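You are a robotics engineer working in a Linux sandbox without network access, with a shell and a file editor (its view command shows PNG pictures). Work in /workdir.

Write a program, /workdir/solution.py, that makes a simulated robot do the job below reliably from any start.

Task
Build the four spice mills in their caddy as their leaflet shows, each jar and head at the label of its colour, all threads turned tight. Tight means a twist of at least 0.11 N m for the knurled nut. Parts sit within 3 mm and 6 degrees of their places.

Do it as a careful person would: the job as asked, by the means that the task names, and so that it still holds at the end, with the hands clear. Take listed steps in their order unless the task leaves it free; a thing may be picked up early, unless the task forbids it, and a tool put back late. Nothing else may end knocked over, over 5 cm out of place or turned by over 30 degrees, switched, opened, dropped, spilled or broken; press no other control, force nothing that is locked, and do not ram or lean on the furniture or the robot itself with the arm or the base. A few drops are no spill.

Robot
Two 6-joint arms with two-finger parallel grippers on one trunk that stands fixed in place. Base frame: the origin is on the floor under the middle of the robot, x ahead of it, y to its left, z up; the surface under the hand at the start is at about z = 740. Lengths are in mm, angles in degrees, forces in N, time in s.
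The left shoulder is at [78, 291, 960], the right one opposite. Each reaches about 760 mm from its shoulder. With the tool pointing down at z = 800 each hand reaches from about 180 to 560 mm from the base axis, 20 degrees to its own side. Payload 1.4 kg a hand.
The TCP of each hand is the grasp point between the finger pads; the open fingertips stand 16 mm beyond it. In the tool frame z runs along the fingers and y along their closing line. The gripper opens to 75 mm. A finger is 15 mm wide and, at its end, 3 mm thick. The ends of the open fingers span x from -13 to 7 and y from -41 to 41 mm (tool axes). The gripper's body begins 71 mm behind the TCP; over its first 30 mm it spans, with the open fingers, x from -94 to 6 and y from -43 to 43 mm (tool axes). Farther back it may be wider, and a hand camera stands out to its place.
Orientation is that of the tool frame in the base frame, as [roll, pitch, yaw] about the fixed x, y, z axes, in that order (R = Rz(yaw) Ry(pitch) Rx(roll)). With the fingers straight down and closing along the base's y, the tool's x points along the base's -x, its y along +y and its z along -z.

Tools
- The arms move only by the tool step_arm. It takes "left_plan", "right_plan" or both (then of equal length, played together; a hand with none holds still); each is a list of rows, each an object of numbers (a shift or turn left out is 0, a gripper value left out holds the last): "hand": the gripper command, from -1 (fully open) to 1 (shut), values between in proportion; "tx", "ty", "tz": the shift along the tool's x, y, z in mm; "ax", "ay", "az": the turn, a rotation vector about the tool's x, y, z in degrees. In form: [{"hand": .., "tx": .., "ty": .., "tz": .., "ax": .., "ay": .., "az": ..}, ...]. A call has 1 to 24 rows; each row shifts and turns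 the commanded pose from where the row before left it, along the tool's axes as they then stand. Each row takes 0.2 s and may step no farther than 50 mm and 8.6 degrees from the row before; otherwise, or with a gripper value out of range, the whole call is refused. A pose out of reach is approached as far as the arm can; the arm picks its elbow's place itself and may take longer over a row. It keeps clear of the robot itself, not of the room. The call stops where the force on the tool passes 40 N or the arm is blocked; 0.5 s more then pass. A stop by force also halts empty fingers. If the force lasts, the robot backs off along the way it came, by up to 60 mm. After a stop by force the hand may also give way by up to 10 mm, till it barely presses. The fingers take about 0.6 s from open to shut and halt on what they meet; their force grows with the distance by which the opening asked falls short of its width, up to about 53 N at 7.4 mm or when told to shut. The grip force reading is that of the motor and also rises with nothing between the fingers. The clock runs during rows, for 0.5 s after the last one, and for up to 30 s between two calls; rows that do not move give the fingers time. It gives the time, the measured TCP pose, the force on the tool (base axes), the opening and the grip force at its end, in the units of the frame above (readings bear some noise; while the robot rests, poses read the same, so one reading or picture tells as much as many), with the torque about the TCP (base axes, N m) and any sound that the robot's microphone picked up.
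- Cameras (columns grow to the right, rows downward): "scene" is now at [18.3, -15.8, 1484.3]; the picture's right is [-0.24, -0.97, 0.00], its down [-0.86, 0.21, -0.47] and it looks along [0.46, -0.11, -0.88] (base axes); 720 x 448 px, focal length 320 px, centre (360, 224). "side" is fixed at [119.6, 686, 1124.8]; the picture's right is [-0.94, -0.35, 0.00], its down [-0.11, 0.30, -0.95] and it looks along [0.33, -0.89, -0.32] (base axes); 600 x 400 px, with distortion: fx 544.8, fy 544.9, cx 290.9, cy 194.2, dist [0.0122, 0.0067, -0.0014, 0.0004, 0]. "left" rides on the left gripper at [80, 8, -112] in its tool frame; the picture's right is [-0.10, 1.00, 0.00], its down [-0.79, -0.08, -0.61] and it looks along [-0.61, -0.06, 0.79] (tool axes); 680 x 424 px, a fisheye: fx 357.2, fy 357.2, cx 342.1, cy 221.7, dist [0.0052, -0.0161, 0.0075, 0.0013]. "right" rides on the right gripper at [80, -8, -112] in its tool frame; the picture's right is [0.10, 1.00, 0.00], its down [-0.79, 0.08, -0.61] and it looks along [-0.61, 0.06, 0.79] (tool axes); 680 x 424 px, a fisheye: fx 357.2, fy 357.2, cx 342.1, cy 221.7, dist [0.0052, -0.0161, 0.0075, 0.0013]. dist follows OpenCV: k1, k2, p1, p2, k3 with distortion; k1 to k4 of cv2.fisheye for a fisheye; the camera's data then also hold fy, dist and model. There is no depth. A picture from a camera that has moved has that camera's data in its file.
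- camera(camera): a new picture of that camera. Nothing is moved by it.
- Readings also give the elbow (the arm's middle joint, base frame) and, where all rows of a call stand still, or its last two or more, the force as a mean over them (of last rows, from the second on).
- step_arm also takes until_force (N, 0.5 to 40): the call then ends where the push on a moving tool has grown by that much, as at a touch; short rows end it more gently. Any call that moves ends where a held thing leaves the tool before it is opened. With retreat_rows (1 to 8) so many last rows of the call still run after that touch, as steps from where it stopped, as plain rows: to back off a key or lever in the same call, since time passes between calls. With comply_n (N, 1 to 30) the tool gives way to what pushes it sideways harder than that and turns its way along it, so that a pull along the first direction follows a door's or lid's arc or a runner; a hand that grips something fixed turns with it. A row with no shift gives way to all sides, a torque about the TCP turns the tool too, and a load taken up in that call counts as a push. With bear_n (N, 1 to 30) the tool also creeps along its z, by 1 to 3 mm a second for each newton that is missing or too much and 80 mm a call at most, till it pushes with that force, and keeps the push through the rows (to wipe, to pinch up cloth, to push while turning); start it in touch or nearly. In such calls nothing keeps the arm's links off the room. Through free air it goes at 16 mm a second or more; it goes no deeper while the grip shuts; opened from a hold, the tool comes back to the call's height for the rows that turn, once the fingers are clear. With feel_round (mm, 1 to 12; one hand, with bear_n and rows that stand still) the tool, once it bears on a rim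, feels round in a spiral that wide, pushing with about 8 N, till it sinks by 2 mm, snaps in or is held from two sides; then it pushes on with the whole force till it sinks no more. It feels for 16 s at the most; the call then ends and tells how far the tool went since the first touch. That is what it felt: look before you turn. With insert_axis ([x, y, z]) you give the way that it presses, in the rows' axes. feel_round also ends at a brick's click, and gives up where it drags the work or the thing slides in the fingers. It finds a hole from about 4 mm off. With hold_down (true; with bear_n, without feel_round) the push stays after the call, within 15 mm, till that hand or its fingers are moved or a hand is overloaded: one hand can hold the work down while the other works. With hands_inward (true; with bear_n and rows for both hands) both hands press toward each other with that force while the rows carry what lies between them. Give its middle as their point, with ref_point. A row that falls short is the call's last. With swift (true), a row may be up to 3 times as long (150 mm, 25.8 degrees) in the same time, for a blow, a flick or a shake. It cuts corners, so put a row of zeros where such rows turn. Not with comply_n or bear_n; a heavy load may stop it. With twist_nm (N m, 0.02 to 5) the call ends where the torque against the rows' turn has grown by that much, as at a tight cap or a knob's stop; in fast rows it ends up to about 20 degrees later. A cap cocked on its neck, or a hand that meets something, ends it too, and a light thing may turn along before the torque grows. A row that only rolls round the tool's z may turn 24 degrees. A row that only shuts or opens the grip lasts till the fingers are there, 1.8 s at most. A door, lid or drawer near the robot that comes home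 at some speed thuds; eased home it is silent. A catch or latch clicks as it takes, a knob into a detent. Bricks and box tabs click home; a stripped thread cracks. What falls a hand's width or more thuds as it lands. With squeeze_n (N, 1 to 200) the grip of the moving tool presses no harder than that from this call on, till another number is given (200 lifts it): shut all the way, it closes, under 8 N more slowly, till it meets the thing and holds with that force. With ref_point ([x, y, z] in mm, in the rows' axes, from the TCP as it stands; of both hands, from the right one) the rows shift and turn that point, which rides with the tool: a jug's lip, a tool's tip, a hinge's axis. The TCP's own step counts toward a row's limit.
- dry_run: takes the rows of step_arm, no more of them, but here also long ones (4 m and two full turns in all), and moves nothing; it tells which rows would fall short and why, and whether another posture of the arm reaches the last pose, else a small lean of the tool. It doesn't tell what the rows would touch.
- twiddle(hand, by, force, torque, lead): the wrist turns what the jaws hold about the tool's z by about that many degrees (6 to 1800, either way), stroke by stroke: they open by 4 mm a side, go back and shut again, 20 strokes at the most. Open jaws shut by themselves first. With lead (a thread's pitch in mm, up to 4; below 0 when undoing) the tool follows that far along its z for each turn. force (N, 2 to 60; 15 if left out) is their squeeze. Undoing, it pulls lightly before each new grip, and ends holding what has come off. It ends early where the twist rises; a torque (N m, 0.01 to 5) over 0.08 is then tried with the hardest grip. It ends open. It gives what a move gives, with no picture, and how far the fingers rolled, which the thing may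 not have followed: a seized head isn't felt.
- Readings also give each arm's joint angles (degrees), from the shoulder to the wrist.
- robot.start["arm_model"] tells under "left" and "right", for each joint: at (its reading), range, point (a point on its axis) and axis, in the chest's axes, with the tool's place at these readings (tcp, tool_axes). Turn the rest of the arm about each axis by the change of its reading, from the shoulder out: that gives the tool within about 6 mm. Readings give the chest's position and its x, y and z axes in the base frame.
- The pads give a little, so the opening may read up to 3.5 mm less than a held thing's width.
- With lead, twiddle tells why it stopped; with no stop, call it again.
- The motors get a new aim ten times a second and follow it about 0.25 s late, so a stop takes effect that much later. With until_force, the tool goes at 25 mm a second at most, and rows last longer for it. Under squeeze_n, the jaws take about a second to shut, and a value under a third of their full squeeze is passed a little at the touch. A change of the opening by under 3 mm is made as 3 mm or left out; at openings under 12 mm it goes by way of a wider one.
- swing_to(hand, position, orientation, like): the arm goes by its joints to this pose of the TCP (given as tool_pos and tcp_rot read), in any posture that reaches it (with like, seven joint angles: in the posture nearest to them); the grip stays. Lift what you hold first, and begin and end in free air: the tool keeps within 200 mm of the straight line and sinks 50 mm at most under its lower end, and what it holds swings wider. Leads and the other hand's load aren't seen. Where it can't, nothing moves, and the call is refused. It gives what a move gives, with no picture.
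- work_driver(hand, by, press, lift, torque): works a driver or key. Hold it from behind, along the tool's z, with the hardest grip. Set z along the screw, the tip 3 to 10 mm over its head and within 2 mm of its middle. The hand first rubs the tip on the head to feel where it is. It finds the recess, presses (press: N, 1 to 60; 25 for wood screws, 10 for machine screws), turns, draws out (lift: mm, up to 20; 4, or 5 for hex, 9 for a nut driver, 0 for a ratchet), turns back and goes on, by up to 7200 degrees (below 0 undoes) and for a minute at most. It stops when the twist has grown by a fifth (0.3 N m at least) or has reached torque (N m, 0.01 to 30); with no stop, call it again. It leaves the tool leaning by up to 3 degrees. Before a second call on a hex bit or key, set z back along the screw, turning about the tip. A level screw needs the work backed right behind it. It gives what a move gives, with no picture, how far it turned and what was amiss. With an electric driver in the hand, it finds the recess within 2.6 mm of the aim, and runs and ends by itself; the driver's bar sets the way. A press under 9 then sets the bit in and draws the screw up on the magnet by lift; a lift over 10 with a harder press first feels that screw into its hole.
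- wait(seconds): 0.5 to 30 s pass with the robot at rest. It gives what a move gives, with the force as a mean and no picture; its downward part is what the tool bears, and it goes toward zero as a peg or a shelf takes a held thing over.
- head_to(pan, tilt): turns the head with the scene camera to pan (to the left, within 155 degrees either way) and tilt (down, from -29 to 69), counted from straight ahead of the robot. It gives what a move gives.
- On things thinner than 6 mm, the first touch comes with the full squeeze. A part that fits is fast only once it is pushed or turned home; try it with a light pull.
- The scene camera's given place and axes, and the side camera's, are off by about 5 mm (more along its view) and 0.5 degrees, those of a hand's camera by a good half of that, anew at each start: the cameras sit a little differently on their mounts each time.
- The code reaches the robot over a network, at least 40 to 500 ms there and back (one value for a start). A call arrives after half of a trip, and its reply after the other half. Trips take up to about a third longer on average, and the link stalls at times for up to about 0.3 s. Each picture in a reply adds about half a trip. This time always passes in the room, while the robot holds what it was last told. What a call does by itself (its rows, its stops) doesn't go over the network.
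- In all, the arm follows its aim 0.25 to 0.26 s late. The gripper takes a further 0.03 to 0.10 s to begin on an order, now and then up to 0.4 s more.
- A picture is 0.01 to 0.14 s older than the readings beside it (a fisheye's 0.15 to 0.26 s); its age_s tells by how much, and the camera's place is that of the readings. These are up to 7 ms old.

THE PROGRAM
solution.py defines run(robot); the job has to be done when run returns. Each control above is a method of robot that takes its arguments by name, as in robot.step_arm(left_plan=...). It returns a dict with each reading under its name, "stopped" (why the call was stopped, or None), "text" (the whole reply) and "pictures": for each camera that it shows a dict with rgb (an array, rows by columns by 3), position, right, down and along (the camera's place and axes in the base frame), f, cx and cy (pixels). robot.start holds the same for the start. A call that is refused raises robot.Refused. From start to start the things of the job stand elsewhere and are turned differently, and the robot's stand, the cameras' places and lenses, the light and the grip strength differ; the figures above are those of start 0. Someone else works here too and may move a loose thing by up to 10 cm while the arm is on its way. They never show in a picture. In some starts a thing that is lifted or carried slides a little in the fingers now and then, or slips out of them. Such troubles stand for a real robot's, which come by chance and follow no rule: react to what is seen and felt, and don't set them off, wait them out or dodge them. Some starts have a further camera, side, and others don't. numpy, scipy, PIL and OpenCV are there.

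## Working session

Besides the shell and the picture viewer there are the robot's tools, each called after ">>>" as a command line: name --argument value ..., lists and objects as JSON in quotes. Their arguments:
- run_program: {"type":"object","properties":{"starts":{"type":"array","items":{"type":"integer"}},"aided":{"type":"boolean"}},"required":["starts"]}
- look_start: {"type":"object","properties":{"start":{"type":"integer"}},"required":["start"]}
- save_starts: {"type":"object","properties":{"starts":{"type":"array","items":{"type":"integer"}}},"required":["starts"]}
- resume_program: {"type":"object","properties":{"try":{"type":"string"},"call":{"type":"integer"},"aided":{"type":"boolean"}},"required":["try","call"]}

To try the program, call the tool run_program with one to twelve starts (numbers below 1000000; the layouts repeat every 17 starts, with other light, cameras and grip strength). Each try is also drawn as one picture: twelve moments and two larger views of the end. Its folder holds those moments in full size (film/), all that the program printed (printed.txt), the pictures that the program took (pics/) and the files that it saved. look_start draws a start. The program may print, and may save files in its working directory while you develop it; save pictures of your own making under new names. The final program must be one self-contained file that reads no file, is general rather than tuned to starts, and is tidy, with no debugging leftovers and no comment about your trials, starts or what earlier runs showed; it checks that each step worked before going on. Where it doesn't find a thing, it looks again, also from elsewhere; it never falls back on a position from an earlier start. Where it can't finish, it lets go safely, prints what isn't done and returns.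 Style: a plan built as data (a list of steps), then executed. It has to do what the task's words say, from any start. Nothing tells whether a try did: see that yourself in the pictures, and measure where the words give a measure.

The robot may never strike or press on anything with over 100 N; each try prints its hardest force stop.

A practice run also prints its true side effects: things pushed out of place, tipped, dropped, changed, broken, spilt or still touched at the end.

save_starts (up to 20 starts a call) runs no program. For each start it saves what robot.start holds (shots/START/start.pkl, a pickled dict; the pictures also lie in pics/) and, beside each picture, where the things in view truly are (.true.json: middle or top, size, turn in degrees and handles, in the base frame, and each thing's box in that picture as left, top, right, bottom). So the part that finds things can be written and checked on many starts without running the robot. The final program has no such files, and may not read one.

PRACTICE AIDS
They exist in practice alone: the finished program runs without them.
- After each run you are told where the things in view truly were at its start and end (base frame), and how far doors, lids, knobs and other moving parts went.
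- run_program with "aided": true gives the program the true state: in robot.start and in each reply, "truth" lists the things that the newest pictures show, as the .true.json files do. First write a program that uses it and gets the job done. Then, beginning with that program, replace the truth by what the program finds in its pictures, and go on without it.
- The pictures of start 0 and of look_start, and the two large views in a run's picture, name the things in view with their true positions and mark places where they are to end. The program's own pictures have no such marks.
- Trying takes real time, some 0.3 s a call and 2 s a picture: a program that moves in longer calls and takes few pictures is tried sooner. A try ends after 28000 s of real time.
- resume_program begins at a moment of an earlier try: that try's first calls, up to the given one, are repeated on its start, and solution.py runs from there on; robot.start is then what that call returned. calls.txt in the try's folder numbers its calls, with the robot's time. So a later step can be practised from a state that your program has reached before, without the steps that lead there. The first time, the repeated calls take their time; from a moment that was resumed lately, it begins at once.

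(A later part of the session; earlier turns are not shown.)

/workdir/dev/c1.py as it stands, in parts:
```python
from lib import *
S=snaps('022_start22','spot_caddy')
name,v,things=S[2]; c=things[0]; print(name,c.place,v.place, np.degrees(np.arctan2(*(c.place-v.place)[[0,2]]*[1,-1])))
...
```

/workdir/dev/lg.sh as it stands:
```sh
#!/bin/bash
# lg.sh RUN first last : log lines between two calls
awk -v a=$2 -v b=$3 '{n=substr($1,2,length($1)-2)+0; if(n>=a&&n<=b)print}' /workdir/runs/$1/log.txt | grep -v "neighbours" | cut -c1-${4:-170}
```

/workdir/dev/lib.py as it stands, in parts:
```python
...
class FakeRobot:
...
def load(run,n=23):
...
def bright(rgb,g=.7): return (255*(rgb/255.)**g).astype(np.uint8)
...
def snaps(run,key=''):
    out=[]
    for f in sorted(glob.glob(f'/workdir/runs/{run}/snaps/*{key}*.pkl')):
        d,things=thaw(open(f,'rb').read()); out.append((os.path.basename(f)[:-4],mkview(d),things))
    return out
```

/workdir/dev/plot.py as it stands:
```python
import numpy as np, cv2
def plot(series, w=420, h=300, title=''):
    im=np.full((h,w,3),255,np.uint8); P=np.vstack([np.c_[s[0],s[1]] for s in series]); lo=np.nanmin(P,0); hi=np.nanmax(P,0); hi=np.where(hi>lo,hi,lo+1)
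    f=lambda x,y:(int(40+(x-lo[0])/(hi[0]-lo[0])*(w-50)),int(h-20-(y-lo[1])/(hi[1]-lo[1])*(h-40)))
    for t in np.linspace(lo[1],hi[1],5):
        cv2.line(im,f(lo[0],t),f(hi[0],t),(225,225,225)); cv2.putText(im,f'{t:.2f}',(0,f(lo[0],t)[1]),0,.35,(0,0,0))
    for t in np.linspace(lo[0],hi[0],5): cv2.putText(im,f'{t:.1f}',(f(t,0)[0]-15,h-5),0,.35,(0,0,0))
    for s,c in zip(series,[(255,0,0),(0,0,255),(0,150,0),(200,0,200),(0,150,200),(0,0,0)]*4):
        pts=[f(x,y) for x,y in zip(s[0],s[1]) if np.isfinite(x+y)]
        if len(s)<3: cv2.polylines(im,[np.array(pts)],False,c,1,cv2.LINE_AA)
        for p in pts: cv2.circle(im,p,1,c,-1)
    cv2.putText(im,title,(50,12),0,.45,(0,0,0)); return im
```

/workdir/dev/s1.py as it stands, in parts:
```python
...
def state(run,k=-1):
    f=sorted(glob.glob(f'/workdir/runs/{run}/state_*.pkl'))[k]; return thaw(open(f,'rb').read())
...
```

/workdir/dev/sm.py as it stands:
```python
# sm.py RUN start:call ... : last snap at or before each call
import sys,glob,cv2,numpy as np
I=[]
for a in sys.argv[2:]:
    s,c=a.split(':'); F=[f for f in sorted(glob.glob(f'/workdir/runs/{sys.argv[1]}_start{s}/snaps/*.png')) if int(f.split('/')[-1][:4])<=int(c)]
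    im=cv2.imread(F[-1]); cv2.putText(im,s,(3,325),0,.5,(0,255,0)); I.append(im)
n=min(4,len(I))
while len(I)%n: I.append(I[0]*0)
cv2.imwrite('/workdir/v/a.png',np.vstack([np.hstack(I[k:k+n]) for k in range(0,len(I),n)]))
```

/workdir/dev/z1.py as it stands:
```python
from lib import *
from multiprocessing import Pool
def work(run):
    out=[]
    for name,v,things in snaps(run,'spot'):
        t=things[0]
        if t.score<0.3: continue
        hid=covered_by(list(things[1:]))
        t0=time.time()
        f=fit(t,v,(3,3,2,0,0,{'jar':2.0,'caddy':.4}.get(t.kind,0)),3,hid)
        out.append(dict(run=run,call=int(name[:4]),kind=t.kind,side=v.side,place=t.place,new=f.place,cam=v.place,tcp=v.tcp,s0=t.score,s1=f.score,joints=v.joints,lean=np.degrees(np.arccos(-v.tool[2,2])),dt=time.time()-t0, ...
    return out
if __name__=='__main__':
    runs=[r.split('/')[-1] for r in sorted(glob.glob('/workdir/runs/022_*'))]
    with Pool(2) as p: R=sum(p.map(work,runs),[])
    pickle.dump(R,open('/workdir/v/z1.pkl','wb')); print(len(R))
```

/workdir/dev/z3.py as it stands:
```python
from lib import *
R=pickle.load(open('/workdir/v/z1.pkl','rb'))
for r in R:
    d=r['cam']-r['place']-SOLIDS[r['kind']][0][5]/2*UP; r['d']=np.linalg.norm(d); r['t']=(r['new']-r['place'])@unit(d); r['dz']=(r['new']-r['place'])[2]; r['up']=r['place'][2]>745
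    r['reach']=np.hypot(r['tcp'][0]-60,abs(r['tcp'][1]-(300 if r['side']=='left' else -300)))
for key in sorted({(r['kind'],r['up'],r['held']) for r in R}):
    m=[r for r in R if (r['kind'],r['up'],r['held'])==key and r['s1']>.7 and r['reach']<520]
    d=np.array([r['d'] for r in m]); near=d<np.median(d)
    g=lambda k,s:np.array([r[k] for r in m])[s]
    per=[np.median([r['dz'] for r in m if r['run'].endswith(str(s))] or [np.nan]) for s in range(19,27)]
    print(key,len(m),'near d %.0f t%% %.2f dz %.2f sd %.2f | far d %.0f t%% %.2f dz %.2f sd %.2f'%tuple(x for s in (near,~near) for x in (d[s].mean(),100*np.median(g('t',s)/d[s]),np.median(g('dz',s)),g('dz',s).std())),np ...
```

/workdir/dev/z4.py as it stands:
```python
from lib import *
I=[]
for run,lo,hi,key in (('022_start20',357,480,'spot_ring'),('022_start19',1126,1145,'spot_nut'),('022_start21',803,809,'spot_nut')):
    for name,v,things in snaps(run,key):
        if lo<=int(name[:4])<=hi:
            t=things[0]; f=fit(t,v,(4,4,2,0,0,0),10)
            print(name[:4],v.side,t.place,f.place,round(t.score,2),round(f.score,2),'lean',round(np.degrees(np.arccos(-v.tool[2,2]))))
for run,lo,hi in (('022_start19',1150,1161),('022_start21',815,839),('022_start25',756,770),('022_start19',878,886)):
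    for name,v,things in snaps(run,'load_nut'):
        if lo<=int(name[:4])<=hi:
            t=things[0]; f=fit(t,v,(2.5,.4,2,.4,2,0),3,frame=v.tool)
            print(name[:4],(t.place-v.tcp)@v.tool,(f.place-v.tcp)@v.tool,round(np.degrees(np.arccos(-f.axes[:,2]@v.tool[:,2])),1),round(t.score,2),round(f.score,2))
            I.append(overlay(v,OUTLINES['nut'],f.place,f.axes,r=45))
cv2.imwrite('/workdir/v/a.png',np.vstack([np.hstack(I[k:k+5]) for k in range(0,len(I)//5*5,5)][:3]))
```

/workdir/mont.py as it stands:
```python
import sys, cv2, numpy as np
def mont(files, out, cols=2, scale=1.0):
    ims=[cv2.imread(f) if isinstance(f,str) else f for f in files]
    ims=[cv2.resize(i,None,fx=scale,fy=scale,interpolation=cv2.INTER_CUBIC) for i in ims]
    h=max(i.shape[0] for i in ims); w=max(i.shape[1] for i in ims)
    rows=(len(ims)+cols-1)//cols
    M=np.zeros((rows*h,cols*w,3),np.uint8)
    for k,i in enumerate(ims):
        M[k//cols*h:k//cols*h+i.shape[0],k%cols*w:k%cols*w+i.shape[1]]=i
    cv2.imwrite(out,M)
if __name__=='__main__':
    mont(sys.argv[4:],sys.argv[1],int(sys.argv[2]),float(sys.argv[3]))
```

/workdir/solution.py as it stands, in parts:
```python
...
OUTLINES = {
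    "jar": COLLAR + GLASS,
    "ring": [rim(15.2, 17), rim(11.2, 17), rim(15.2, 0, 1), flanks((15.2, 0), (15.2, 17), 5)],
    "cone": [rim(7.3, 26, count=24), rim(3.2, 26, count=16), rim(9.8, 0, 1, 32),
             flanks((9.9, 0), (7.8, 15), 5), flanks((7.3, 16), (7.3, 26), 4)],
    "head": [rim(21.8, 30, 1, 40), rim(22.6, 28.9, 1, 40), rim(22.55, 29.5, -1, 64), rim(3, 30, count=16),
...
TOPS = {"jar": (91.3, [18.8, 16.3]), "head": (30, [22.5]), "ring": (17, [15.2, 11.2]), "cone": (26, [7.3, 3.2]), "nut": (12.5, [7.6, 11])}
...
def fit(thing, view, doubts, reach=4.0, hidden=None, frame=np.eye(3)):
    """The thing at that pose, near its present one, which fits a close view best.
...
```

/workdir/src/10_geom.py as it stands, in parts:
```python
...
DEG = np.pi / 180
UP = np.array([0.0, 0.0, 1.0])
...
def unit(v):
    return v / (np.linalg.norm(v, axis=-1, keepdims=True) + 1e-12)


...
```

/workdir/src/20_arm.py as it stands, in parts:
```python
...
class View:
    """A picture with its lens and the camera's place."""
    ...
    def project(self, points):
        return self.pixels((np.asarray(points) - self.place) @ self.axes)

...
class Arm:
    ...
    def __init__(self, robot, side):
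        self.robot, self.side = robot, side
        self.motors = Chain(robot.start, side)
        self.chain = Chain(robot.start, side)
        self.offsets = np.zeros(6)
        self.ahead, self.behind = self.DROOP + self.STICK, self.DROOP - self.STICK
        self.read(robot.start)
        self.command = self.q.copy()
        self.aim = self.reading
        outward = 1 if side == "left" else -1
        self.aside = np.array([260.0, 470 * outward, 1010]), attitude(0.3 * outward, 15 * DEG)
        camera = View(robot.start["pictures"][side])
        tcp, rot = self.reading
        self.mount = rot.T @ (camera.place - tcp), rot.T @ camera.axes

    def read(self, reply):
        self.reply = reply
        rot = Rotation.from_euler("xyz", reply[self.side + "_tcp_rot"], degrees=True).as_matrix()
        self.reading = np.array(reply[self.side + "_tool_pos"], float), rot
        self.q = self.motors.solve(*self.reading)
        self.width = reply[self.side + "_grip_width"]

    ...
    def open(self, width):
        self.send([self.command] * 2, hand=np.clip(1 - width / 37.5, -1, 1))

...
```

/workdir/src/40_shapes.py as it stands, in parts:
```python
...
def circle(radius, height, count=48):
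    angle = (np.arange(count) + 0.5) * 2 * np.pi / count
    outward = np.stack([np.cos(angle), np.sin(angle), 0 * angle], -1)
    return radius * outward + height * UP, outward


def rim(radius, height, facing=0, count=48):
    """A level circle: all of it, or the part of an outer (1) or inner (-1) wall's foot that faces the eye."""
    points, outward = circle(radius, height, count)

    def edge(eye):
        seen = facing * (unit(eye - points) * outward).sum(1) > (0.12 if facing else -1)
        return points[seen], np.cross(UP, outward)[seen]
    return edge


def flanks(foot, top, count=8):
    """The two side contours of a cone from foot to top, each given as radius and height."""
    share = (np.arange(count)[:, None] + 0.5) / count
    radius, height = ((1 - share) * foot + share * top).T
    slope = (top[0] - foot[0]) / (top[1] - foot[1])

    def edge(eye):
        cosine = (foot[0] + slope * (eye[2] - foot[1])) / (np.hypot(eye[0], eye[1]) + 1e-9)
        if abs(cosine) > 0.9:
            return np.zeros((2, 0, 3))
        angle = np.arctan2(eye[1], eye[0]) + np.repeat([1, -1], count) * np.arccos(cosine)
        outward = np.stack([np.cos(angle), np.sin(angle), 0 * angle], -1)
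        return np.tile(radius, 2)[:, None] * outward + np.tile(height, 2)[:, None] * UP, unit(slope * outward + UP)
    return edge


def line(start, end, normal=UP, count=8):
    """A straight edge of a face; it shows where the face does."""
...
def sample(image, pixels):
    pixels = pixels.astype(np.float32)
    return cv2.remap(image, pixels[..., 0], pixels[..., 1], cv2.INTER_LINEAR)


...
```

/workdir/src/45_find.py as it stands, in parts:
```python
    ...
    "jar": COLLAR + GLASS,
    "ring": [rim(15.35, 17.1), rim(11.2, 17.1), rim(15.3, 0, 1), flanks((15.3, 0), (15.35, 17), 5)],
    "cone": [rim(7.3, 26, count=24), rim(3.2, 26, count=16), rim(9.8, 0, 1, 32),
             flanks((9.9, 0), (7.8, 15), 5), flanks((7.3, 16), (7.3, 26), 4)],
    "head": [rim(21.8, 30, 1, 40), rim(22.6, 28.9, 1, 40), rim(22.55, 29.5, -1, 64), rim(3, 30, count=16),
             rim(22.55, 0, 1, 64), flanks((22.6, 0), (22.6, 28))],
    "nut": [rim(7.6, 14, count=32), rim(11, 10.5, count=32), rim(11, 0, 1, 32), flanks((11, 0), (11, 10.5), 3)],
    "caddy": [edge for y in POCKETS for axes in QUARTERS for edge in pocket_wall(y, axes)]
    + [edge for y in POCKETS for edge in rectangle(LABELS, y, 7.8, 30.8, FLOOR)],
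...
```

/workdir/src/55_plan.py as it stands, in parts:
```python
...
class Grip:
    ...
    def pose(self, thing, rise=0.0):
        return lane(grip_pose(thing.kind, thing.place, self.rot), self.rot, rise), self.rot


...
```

View /workdir/v/a.png

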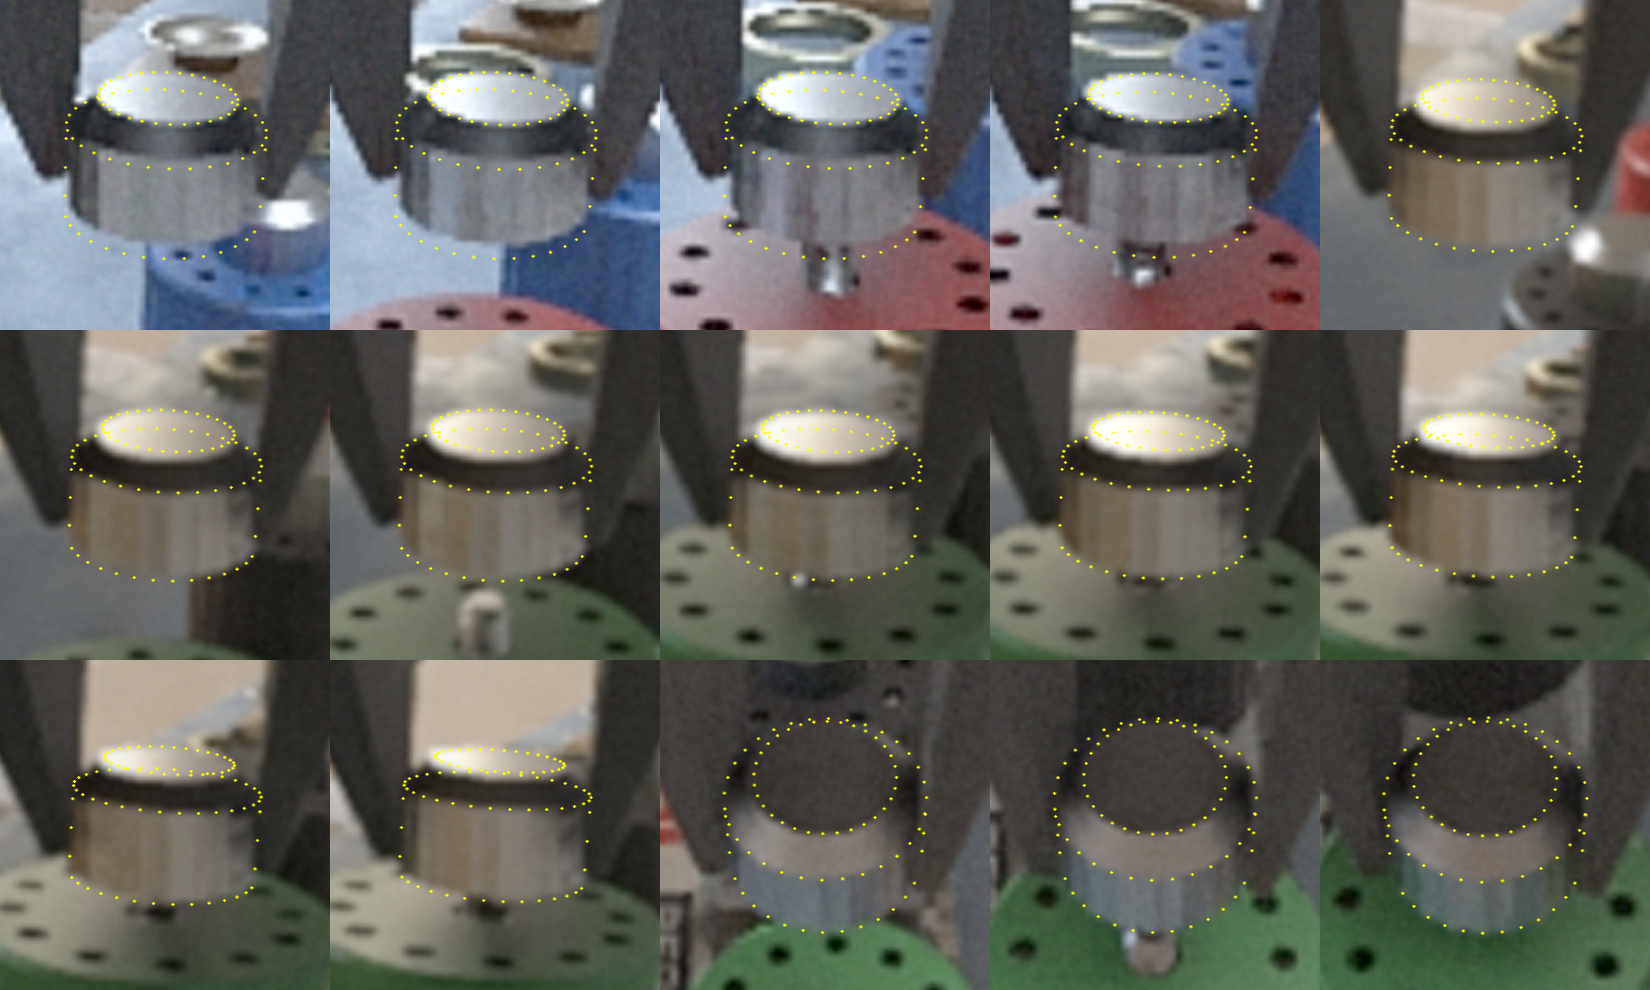

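```bash
cd /workdir && python3 - <<'EOF'
s=open('src/40_shapes.py').read()
old=s[s.index('def rim('):s.index('def flanks')]
new='''def rim(radius, height, facing=0, count=48, slope=0.0):
    """A level circle: all of it, or the part of a wall's foot that faces the eye; the wall is outer (1) or inner (-1)."""
    points, outward = circle(radius, height, count)

    def edge(eye):
        seen = (unit(eye - points) * (facing * outward + slope * UP)).sum(1) > (0.12 if facing else -1)
        return points[seen], np.cross(UP, outward)[seen]
    return edge


'''
open('src/40_shapes.py','w').write(s.replace(old,new))
EOF
cat > dev/z5.py <<'EOF'
from lib import *
from multiprocessing import Pool
kind=sys.argv[1]
S=[]
for run in sorted(glob.glob('/workdir/runs/022_*')):
    run=run.split('/')[-1]
    for key in ('spot_','load_'):
        L=[(key,v,t[0]) for n,v,t in snaps(run,key+kind) if t[0].score>.8]
        L.sort(key=lambda x:unit(x[1].place-x[2].place)@x[2].axes[:,2])
        S+=L[:3]+L[3::max(len(L)//3,1)]
print(len(S))
MODELS={'nut':(lambda p:[rim(p[0],p[1],count=32),rim(p[2],p[3],1,32,1.0),rim(p[4],0,1,32),flanks((p[4],0),(p[2],p[3]),3),flanks((p[2],p[3]),(p[0],p[1]),2)],[7.6,14,11,10.5,11],(0,1,3,4)),
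 'cone':(lambda p:[rim(p[0],p[1],count=24),rim(p[2],p[1],count=16),rim(p[3],0,1,32),flanks((p[3],0),(p[4],15),5),flanks((p[0],16),(p[0],p[1]),4)],[7.3,26,3.2,9.85,7.8],(0,2,3,4)),
 'ring':(lambda p:[rim(p[0],p[1]),rim(p[2],p[1]),rim(p[3],0,1),flanks((p[3],0),(p[0],p[1]),5)],[15.35,17.1,11.2,15.3],(1,2,3))}
make,p,free=MODELS[kind]
def score(p):
    OUTLINES[kind]=make(p); out=[]
    for key,v,t in S:
        f=fit(t,v,(3,3,2,0,0,0),1.5) if key=='spot_' else fit(t,v,(2.5,.4,2.5,.4,3,0),1.5,frame=v.tool)
        out.append(f.score)
    return np.mean(out)
p=np.array(p,float); print('start',score(p))
with Pool(2) as pool:
  for step in (.35,.25,.15):
    for k in free:
        ds=np.array([-2,-1,1,2])*step; P=[p+d*np.eye(len(p))[k] for d in ds]; sc=pool.map(score,P)
        c=np.polyfit(ds,sc,2); d=np.clip(-c[1]/2/c[0],-2*step,2*step) if c[0]<0 else ds[np.argmax(sc)]
        p[k]+=d
    print(p,score(p),flush=True)
EOF
cd dev; timeout 570 python3 z5.py nut
```

```text
55
start 1.349910666054865
[ 8.01 13.8  11.   10.26 10.62] 1.4450152983564173
[ 7.94 13.58 11.   10.27 10.66] 1.4593611347562072
[ 7.91 13.58 11.   10.25 10.66] 1.4624292951483235
```

```bash
cd /workdir/dev; timeout 280 python3 z5.py cone; timeout 280 python3 z5.py ring
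```

```text
74
start 1.4103744248106942
[ 7.43 26.    3.3  10.08  8.5 ] 1.4399848229584544
[ 7.49 26.    3.32 10.16  8.56] 1.4419086887997252
[ 7.5  26.    3.32 10.18  8.39] 1.4428743020339228
82
start 1.5431120893137482
[15.35 16.4  11.69 15.33] 1.7325597578569922
[15.35 16.27 11.6  15.33] 1.739398694898547
[15.35 16.22 11.59 15.37] 1.7401807009398897
```

```bash
cd /workdir && python3 - <<'EOF'
s=open('src/45_find.py').read()
import re
a=s.index('    "ring": [rim('); b=s.index('    "head": [rim(')
s=s[:a]+'''    "ring": [rim(15.2, 17), rim(11.5, 17), rim(15.2, 0.8, 1), flanks((15.2, 1), (15.2, 17), 5)],
    "cone": [rim(7.45, 26, count=24), rim(3.3, 26, count=16), rim(10.1, 0, 1, 32),
             flanks((10.1, 0), (8.4, 15), 5), flanks((7.45, 16), (7.45, 26), 4)],
'''+s[b:]
a=s.index('    "nut": [rim('); b=s.index('    "caddy": [edge')
s=s[:a]+'''    "nut": [rim(7.9, 13.6, count=32), rim(11, 10.25, 1, 32, 1.0), rim(10.7, 0, 1, 32),
            flanks((10.7, 0), (11, 10.25), 3), flanks((11, 10.25), (7.9, 13.6), 2)],
'''+s[b:]
open('src/45_find.py','w').write(s)
EOF
cd dev; sed -i "s/if t.score<0.3: continue/if t.score<0.3 or (len(sys.argv)>1 and t.kind not in sys.argv[1:]): continue/" z1.py; python3 z1.py ring cone nut && python3 z3.py 2>/dev/null; python3 z4.py | tail -28
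```

```text
190
('cone', False, '') 56 near d 167 t% -0.21 dz -0.22 sd 0.45 | far d 203 t% -0.01 dz 0.03 sd 0.32 [-0.2  nan  0.2 -0.2 -0.3 -1.   0.2 -0.1] dt 0.04
('nut', False, '') 38 near d 157 t% 0.10 dz 0.25 sd 0.67 | far d 197 t% 0.09 dz 0.17 sd 0.43 [ 0.2  nan -0.3  0.1 -0.3  nan  0.6  nan] dt 0.04
('ring', False, '') 59 near d 156 t% 0.79 dz 0.82 sd 0.44 | far d 191 t% 0.63 dz 0.94 sd 0.37 [0.9 0.9 0.9 0.5 1.  nan 1.4 1. ] dt 0.05
1130 right [ 609.04 -349.8   740.  ] [ 610.06 -348.13  738.81] 1.39 1.81 lean 40
1132 right [ 608.22 -352.33  740.  ] [ 609.85 -348.6   739.02] 0.97 1.46 lean 40
1140 right [ 608.29 -347.08  740.  ] [ 612.78 -343.55  740.63] 0.6 1.63 lean 35
1142 right [ 610.46 -343.39  740.  ] [ 611.62 -343.33  739.5 ] 1.61 1.89 lean 34
1144 right [ 610.46 -343.17  740.  ] [ 612.82 -343.08  739.4 ] 1.14 1.58 lean 34
0804 right [ 542.5  -287.97  740.  ] [ 542.54 -287.54  739.67] 1.38 1.44 lean 35
0806 right [ 543.45 -287.66  740.  ] [ 543.54 -286.85  739.5 ] 1.31 1.5 lean 35
0808 right [ 543.08 -289.23  740.  ] [ 543.01 -287.23  738.64] 0.71 1.35 lean 35
1151 [ 5.63  0.11 18.25] [ 3.82  0.36 19.95] 34.8 0.86 1.52
1154 [ 5.64  0.28 18.29] [ 3.32  0.48 20.81] 35.1 0.97 1.8
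1156 [ 5.75  0.34 18.23] [ 3.97  0.41 19.85] 35.0 0.89 1.26
1160 [ 5.77  0.32 18.13] [ 4.25  0.55 19.64] 37.2 0.95 1.45
0816 [ 3.78  0.03 17.51] [ 3.34  0.25 17.86] 35.4 0.88 1.34
0819 [ 3.67  0.19 17.61] [ 3.23  0.38 18.  ] 35.9 0.99 1.39
0821 [ 3.68  0.27 17.73] [ 3.02  0.46 18.33] 36.0 0.93 1.37
0826 [ 3.36  0.28 17.8 ] [ 2.65  0.28 18.5 ] 35.5 0.97 1.45
0829 [ 3.33  0.34 17.94] [ 2.89  0.44 18.41] 37.7 1.08 1.58
0832 [ 3.42  0.37 18.11] [ 2.72  0.42 18.82] 38.8 1.07 1.56
0835 [ 3.49  0.43 18.16] [ 2.84  0.48 18.79] 41.5 0.87 1.25
0838 [ 3.57  0.44 18.17] [ 2.87  0.44 19.  ] 43.1 0.86 1.15
0757 [-0.88  0.22 18.15] [-0.54  0.38 17.46] 3.3 1.15 1.22
0760 [-0.87  0.45 18.16] [-0.51  0.45 17.53] 3.5 1.42 1.44
0762 [-0.99  0.58 17.98] [-0.16  0.68 17.06] 3.4 1.38 1.41
0766 [-0.92  0.47 17.98] [-0.73  0.55 17.31] 0.3 1.35 1.46
0769 [-1.03  0.41 18.  ] [-1.11  0.5  18.24] 0.6 1.54 1.64
0879 [-1.76  0.17 20.36] [-1.95  0.24 20.59] 14.6 1.16 1.38
0881 [-2.08  0.32 20.58] [-2.41  0.46 21.18] 14.3 1.59 1.89
0883 [-2.26  0.39 20.8 ] [-2.72  0.42 21.56] 14.0 1.33 1.57
```

View /workdir/v/a.png

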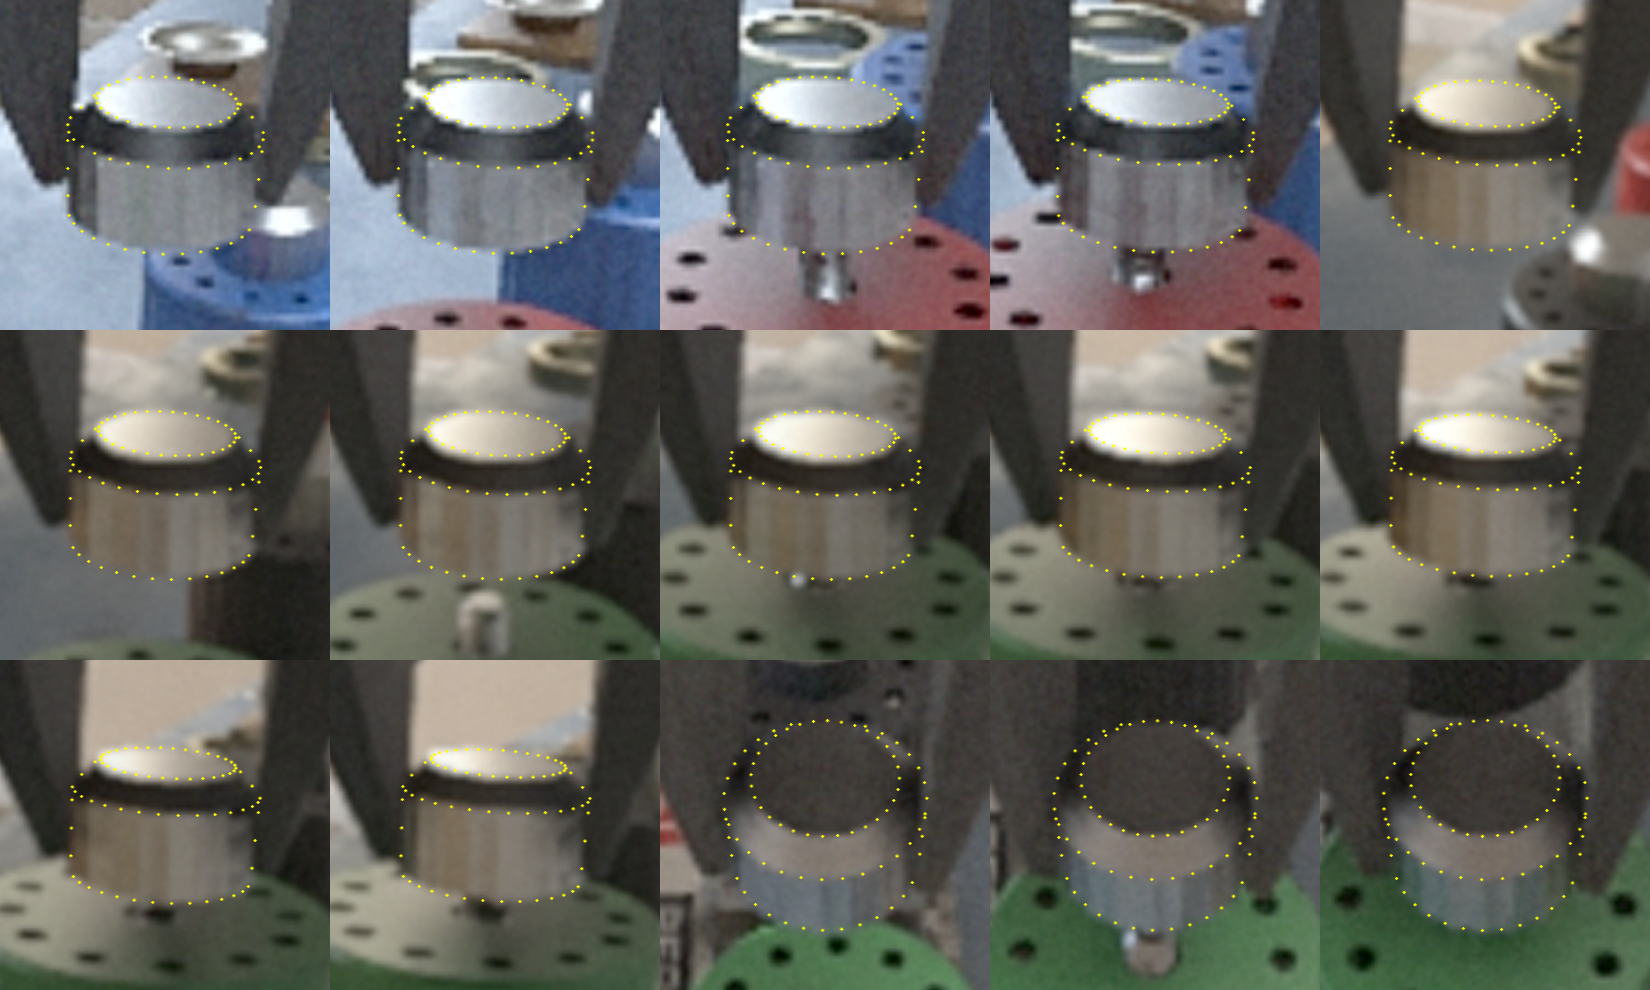

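```bash
cd /workdir && sed -i 's/"ring": \[rim(15.2, 17), rim(11.5, 17), rim(15.2, 0.8, 1), flanks((15.2, 1), (15.2, 17), 5)\],/"ring": [rim(15.3, 17), rim(11.6, 17), rim(15.3, 0.7, 1), flanks((15.3, 1), (15.3, 17), 5)],/' src/45_find.py; ls shots/9 shots/9/pics; python3 - <<'EOF'
import cv2,numpy as np,glob
I=[]
for n in range(17):
    im=cv2.imread(glob.glob(f'/workdir/shots/{n}/pics/*scene.png')[0]); im=cv2.resize(im,(480,299),interpolation=cv2.INTER_AREA); cv2.putText(im,str(n),(5,20),0,.7,(0,255,0),2); I.append(im)
I+= [I[0]*0]*3
cv2.imwrite('/workdir/v/a.png',np.vstack([np.hstack(I[k:k+4]) for k in range(0,20,4)]))
EOF
```

```text
shots/9:
pics
start.pkl

shots/9/pics:
000_left.json
000_left.png
000_left.true.json
000_right.json
000_right.png
000_right.true.json
000_scene.json
000_scene.png
000_scene.true.json
000_side.json
000_side.png
000_side.true.json
```

View /workdir/v/a.png

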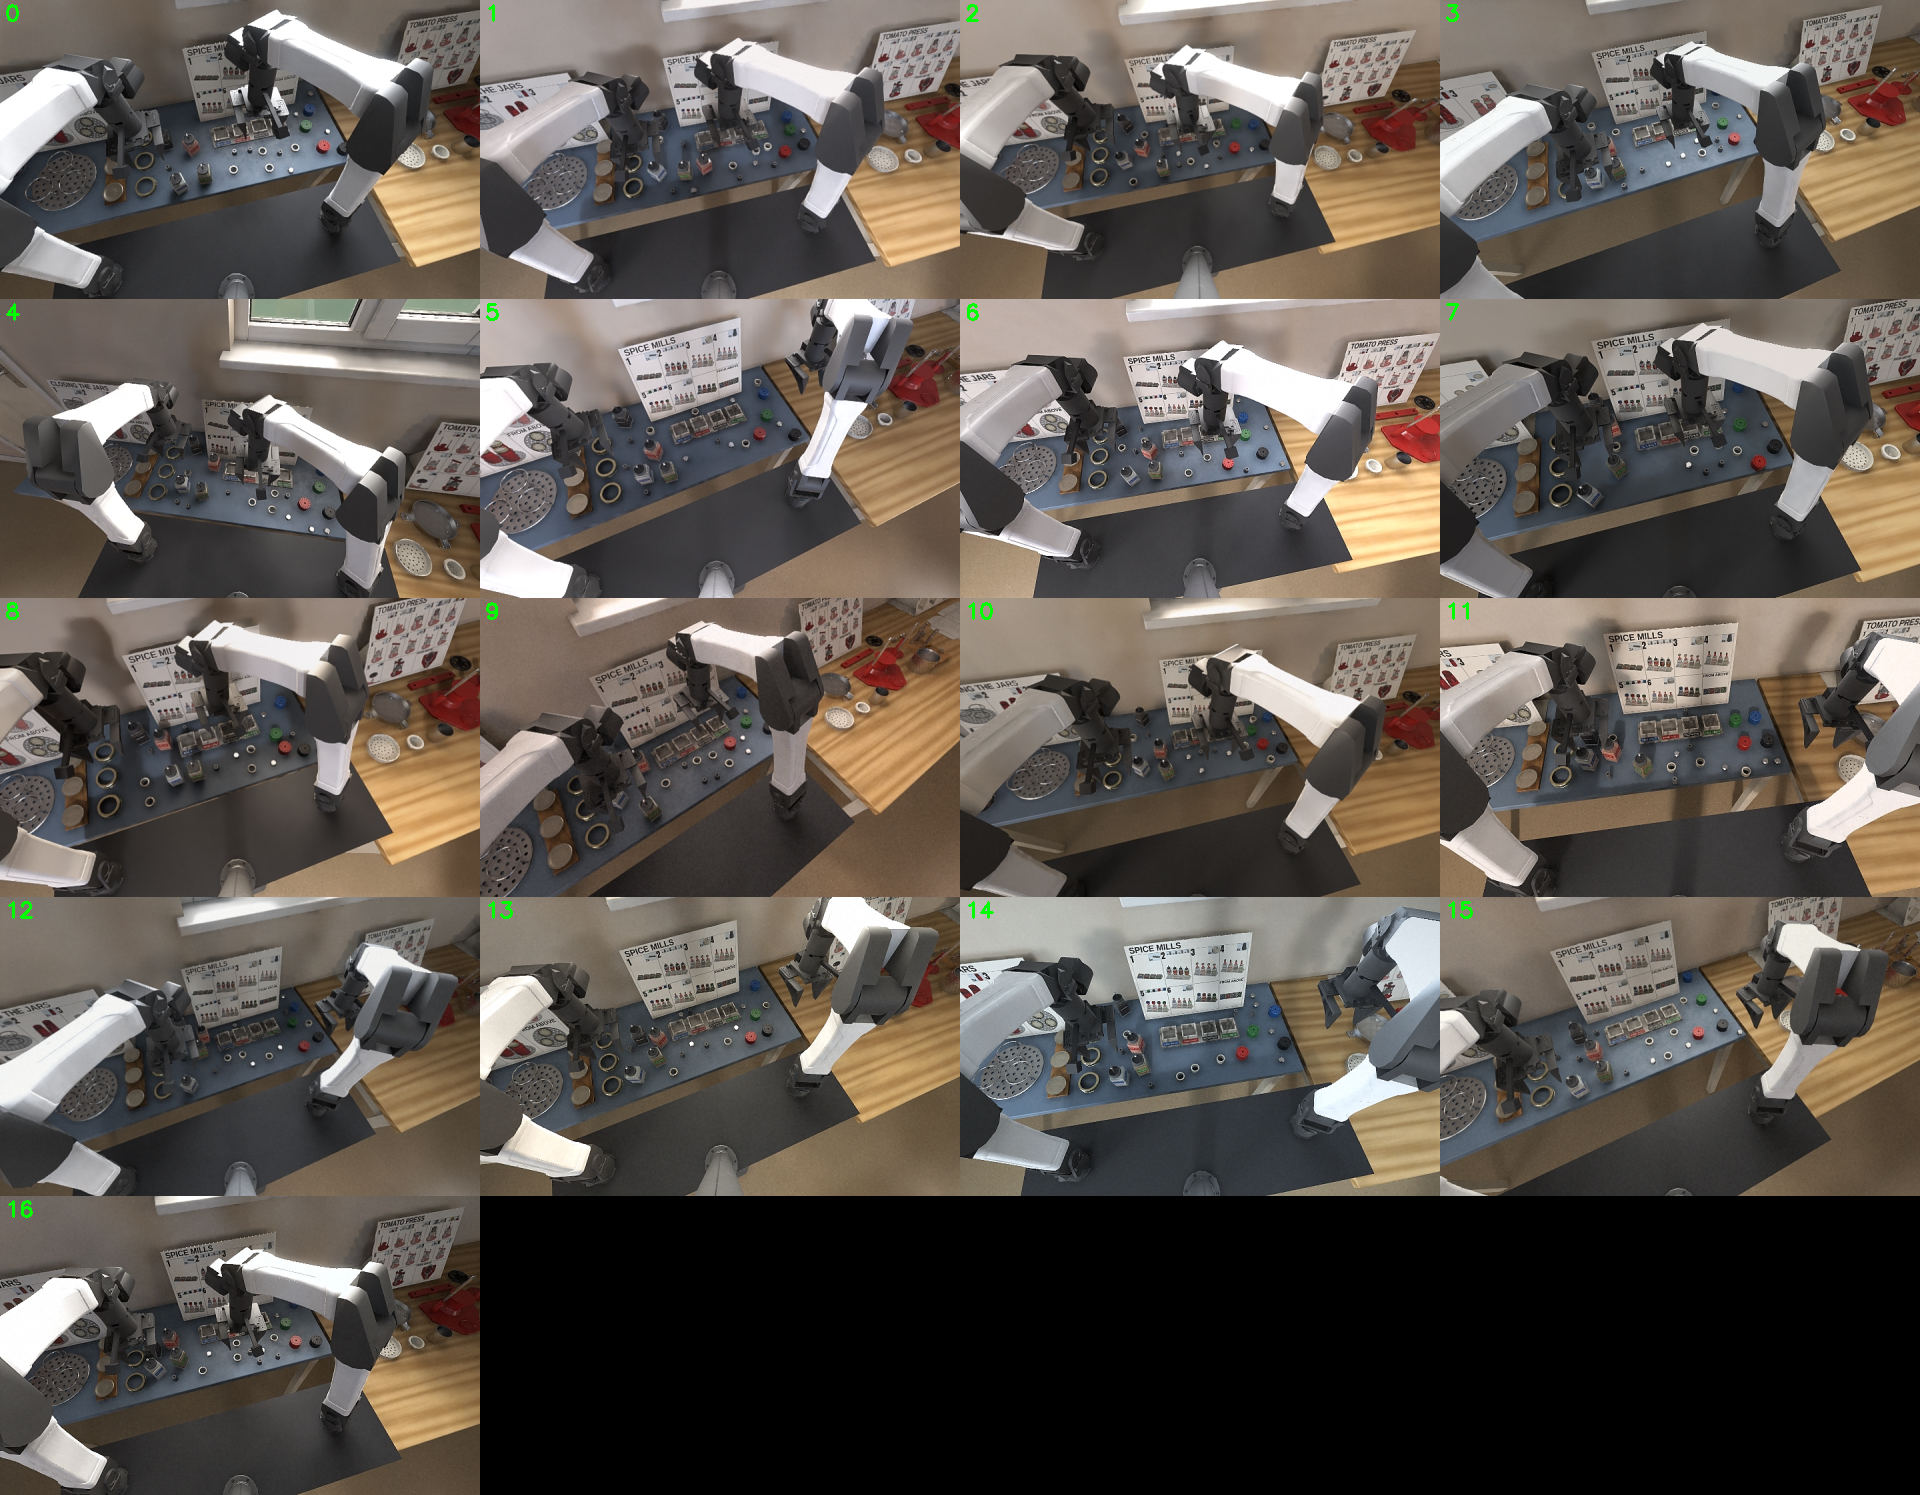

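```bash
cd /workdir && ls runs/022_start26/film; cat runs/022_start26/printed.txt | tail -3; awk '$2>=195 && $2<=300' runs/022_start26/calls.txt | sed -n '1p;$p'; dev/lg.sh 022_start26 54 135 130 | grep -E "CARRY|STEP|CLEAR|TIGHT"; cd dev; python3 - <<'EOF'
from s1 import *
j=state('022_start26',2); print(j.caddy.place,j.caddy.yaw/DEG,[(t.kind,t.place.round()) for t in j.room.things if t.kind in('leaflet','jar')])
T=pickle.load(open('/workdir/runs/022_start26/trace.pkl','rb')); a=j.arms['left']
for t in T:
    if t[0]=='left' and t[1]<140:
        P=np.array([a.motors.pose(c)[0] for c in t[6]]); print(t[1],len(P),P[-1].round(),'ymax',P[P[:,1].argmax()].round(), np.degrees(t[4]).round())
EOF
```

```text
00_0s.png
01_29s.png
02_57s.png
03_90s.png
04_152s.png
05_199s.png
06_297s.png
07_382s.png
08_472s.png
09_623s.png
10_789s.png
11_973s.png
mount: no loose cone was found
mount: no loose cone was found
Not done: 9
77 198.9 s step_arm
94 296.9 s camera
[96] STEP 1 ('clear_way',) robot time 233.4 real 389
[96] STEP 2 ('mount', 'jar', 1) robot time 233.4 real 399
[96] CARRY blue jar [396.5  94.5 740. ] to blue right lean 15 [(34, 65.0, 0.1), (0, 65.0, 0.1)] 180 
[127] STEP 3 ('clear_way',) robot time 365.1 real 445
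[127] STEP 4 ('mount', 'jar', 2) robot time 365.1 real 458
[127] CARRY green jar [299.5  18.  740. ] to green right lean 10 [(97, 65.0, 0.3), (0, 65.0, 0.0)] 180 
[127] TIGHT WAY -1.4 least 19.5 at 60 of 63
[ 471.44 -229.83  740.06] -0.17967606725666066 [('leaflet', array([ 565., -230.,  741.])), ('jar', array([300.,  18., 740.])), ('jar', array([471., -23., 740.])), ('jar', array([535.,  70., 740.])), ('jar', array([ 472., -113.,  752.]))]
2 20 [ 261.  472. 1016.] ymax [ 261.  472. 1016.] [-41.  -7. 102.  69.  84. -23.]
31 14 [282. 259. 973.] ymax [ 272.  453. 1009.] [ 13.   6. 102.  80.  91.  -7.]
33 11 [434. 281. 942.] ymax [434. 281. 942.] [  1.  20.  88.  64.  75. -44.]
35 16 [453. 217. 963.] ymax [424. 276. 949.] [ 18.   7. 108.  30. 110.  19.]
37 11 [373. 169. 933.] ymax [447. 212. 946.] [ 17.  12. 101.  58.  91.  57.]
39 9 [261. 130. 963.] ymax [351. 158. 934.] [39. 15. 93. 81. 94. 28.]
41 10 [446. 111. 933.] ymax [295. 121. 953.] [27. 23. 87. 50. 96. 16.]
43 16 [378.  53. 931.] ymax [423. 101. 931.] [ 41.  26.  82.  61.  89. -44.]
45 13 [454.  19. 957.] ymax [389.  55. 941.] [33. 21. 96. 22. 84.  3.]
47 14 [370.   7. 931.] ymax [445.  12. 936.] [ 43.  33.  71.  68. 102.  57.]
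49 15 [285. -35. 942.] ymax [356.   1. 934.] [53. 36. 64. 75. 84. -2.]
51 11 [ 384. -122.  929.] ymax [305. -49. 938.] [ 57.  47.  51.  60. 112.  34.]
54 23 [ 253.  465. 1015.] ymax [ 253.  465. 1015.] [-41.  -6. 102.  70.  84. -23.]
72 14 [551. 138. 905.] ymax [ 308.  466. 1013.] [ 15.  41.  66.  50.  71. -40.]
74 14 [ 248.  469. 1013.] ymax [ 248.  469. 1013.] [-40.  -6. 102.  70.  86. -20.]
85 15 [564. 121. 908.] ymax [ 307.  468. 1012.] [ 16.  46.  57.  53.  71. -38.]
87 11 [613. 368. 839.] ymax [613. 368. 839.] [ -9.  50.  59.  47.  74. -33.]
89 9 [553. 124. 906.] ymax [570. 361. 903.] [ 16.  46.  56.  55.  71. -39.]
91 14 [689. 351. 833.] ymax [689. 351. 833.] [-3. 56. 51. 36. 90. -1.]
93 13 [547. 126. 919.] ymax [645. 348. 901.] [ 16.  46.  58.  54.  71. -39.]
95 16 [429. 304. 836.] ymax [428. 304. 874.] [  1.  20. 113.  27.  92.   3.]
97 15 [ 258.  471. 1024.] ymax [ 258.  471. 1024.] [-40.  -6. 102.  70.  86. -20.]
```

```bash
cd /workdir/dev && cat > w1.py <<'EOF'
from s1 import *
# level maps (table plane) of the scene picture in the caddy's frame
I=[]
for run,n in (('022_start26',9),('022_start22',5),('022_start25',8),('022_start24',7),('022_start21',4),('022_start23',6)):
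    j=state(run,1); S=FakeRobot(n).start; v=View(S['pictures']['scene'])
    X,Y=np.meshgrid(np.arange(400,-400,-3.),np.arange(1200,-1200,-3.),indexing='ij')
    P=j.caddy.place*[1,1,0]+np.dstack([X,Y,0*X+740])@j.caddy.axes.T
    im=sample(bright(v.rgb),v.project(P))[...,::-1].copy()
    for y in range(-1200,1201,200): cv2.line(im,((1200-y)//3,0),((1200-y)//3,300),(0,255,255) if y==0 else (0,160,0),1)
    for x in (-200,0,200): cv2.line(im,(0,(400-x)//3),(800,(400-x)//3),(0,160,0),1)
    for s in (300,-300):
        p=(np.array([60,s,0])-j.caddy.place)@j.caddy.axes; cv2.circle(im,(int((1200-p[1])/3),min(int((400-p[0])/3),262)),4,(0,0,255),-1)
    cv2.putText(im,f'{n} {j.caddy.place.round()} {j.caddy.yaw/DEG:.0f}',(5,15),0,.5,(0,0,255)); I.append(im)
cv2.imwrite('/workdir/v/a.png',np.vstack([np.hstack(I[k:k+2]) for k in range(0,6,2)]))
EOF
python3 w1.py
```

```text
(no output)
```

View /workdir/v/a.png

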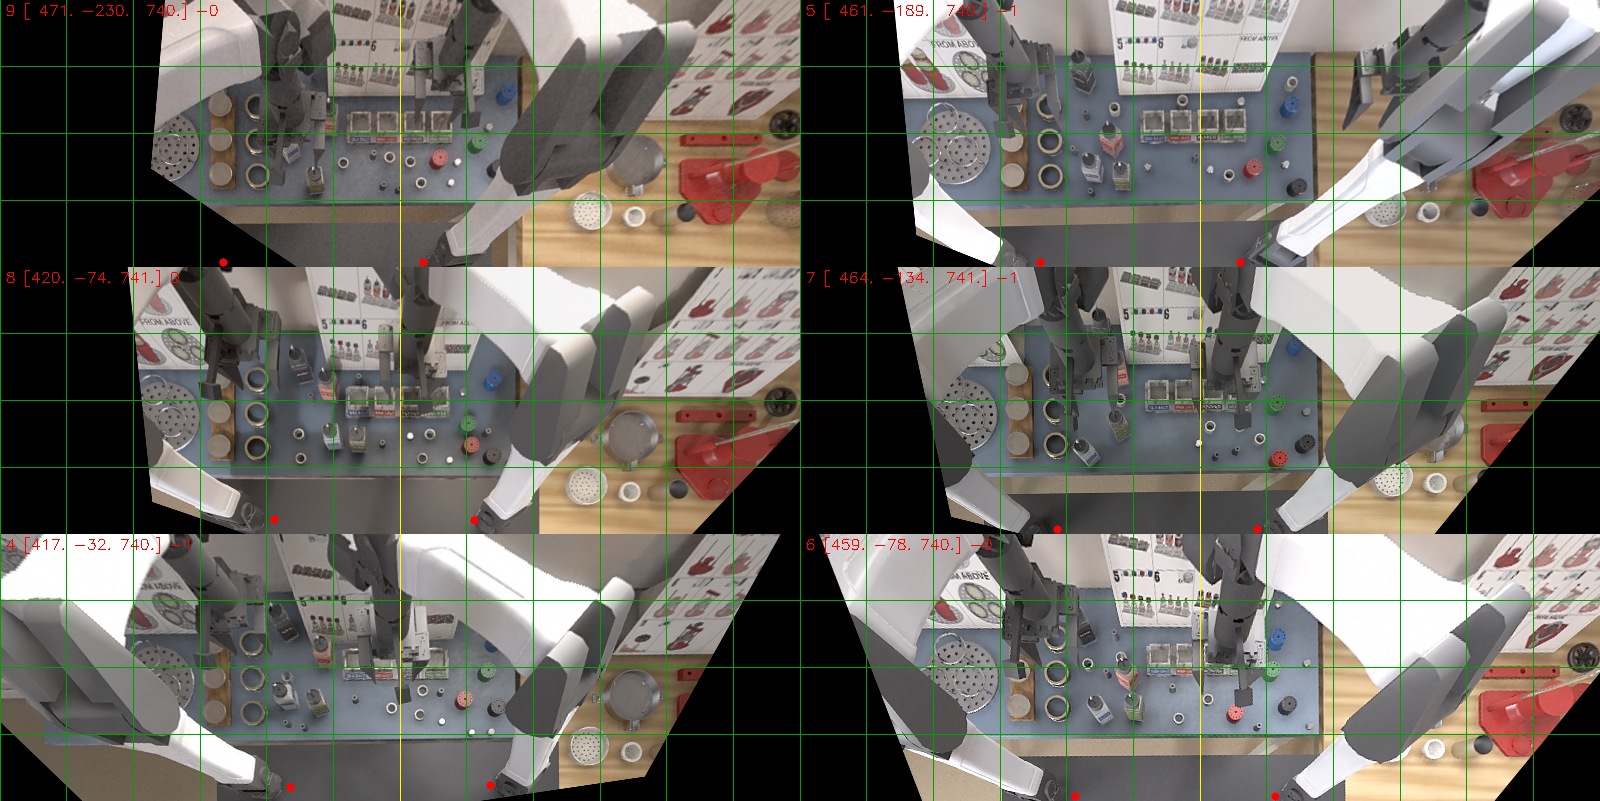

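```bash
cd /workdir/dev && cat > w2.py <<'EOF'
from s1 import *
import collections
# parts relative to the caddy, all layouts with a survey
for run in sorted(glob.glob('/workdir/runs/011_start*')+glob.glob('/workdir/runs/022_start*')):
    run=run.split('/')[-1]
    F=sorted(glob.glob(f'/workdir/runs/{run}/state_*.pkl'))
    if not F: continue
    j=state(run,1 if run.startswith('022') else -1)
    P=np.array([(t.place-j.caddy.place)@j.caddy.axes for t in j.room.things if t.kind in TOPS])
    print(run,int(run.split('start')[1])%17,j.caddy.place[:2].round(),round(j.caddy.yaw/DEG,1),len(P),P.min(0)[:2].round(),P.max(0)[:2].round())
I=[]
for n in range(17):
    f=glob.glob(f'/workdir/shots/{n}/pics/*side.png')
    if f: I.append(cv2.imread(f[0]))
print(len(I)); cv2.imwrite('/workdir/v/a.png',np.vstack([np.hstack(I[:3]),np.hstack(I[3:6])]))
EOF
python3 w2.py
```

```text
011_start0 0 [ 463. -177.] -0.0 20 [-208. -332.] [122. 335.]
011_start1 1 [ 468. -176.] 0.6 20 [-208. -315.] [114. 322.]
011_start10 10 [ 571. -174.] 0.5 20 [-198. -319.] [132. 330.]
011_start11 11 [522. -78.] -0.8 20 [-211. -318.] [ 66. 328.]
011_start13 13 [ 460. -133.] -0.8 20 [-180. -289.] [157. 368.]
011_start16 16 [ 528. -121.] 0.6 18 [-188. -302.] [ 63. 336.]
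011_start2 2 [467. -83.] -0.8 20 [-197. -314.] [146. 308.]
011_start3 3 [ 572. -179.] -0.1 20 [-203. -333.] [137. 342.]
011_start5 5 [ 458. -190.] -1.4 20 [-194. -300.] [128. 352.]
011_start7 7 [ 468. -135.] -0.7 19 [-204. -321.] [155. 324.]
022_start19 2 [467. -83.] -0.9 20 [-198. -314.] [146. 307.]
022_start20 3 [ 574. -178.] 0.5 20 [-203. -331.] [133. 341.]
022_start21 4 [417. -32.] -0.6 20 [-209. -296.] [127. 321.]
022_start22 5 [ 461. -189.] -1.3 20 [-197. -300.] [124. 352.]
022_start23 6 [459. -78.] -0.5 20 [-204. -327.] [161. 335.]
022_start24 7 [ 464. -134.] -0.8 20 [-199. -321.] [159. 323.]
022_start25 8 [420. -74.] 0.5 20 [-187. -337.] [ 78. 294.]
022_start26 9 [ 471. -230.] -0.2 19 [-189. -314.] [149. 324.]
17
```

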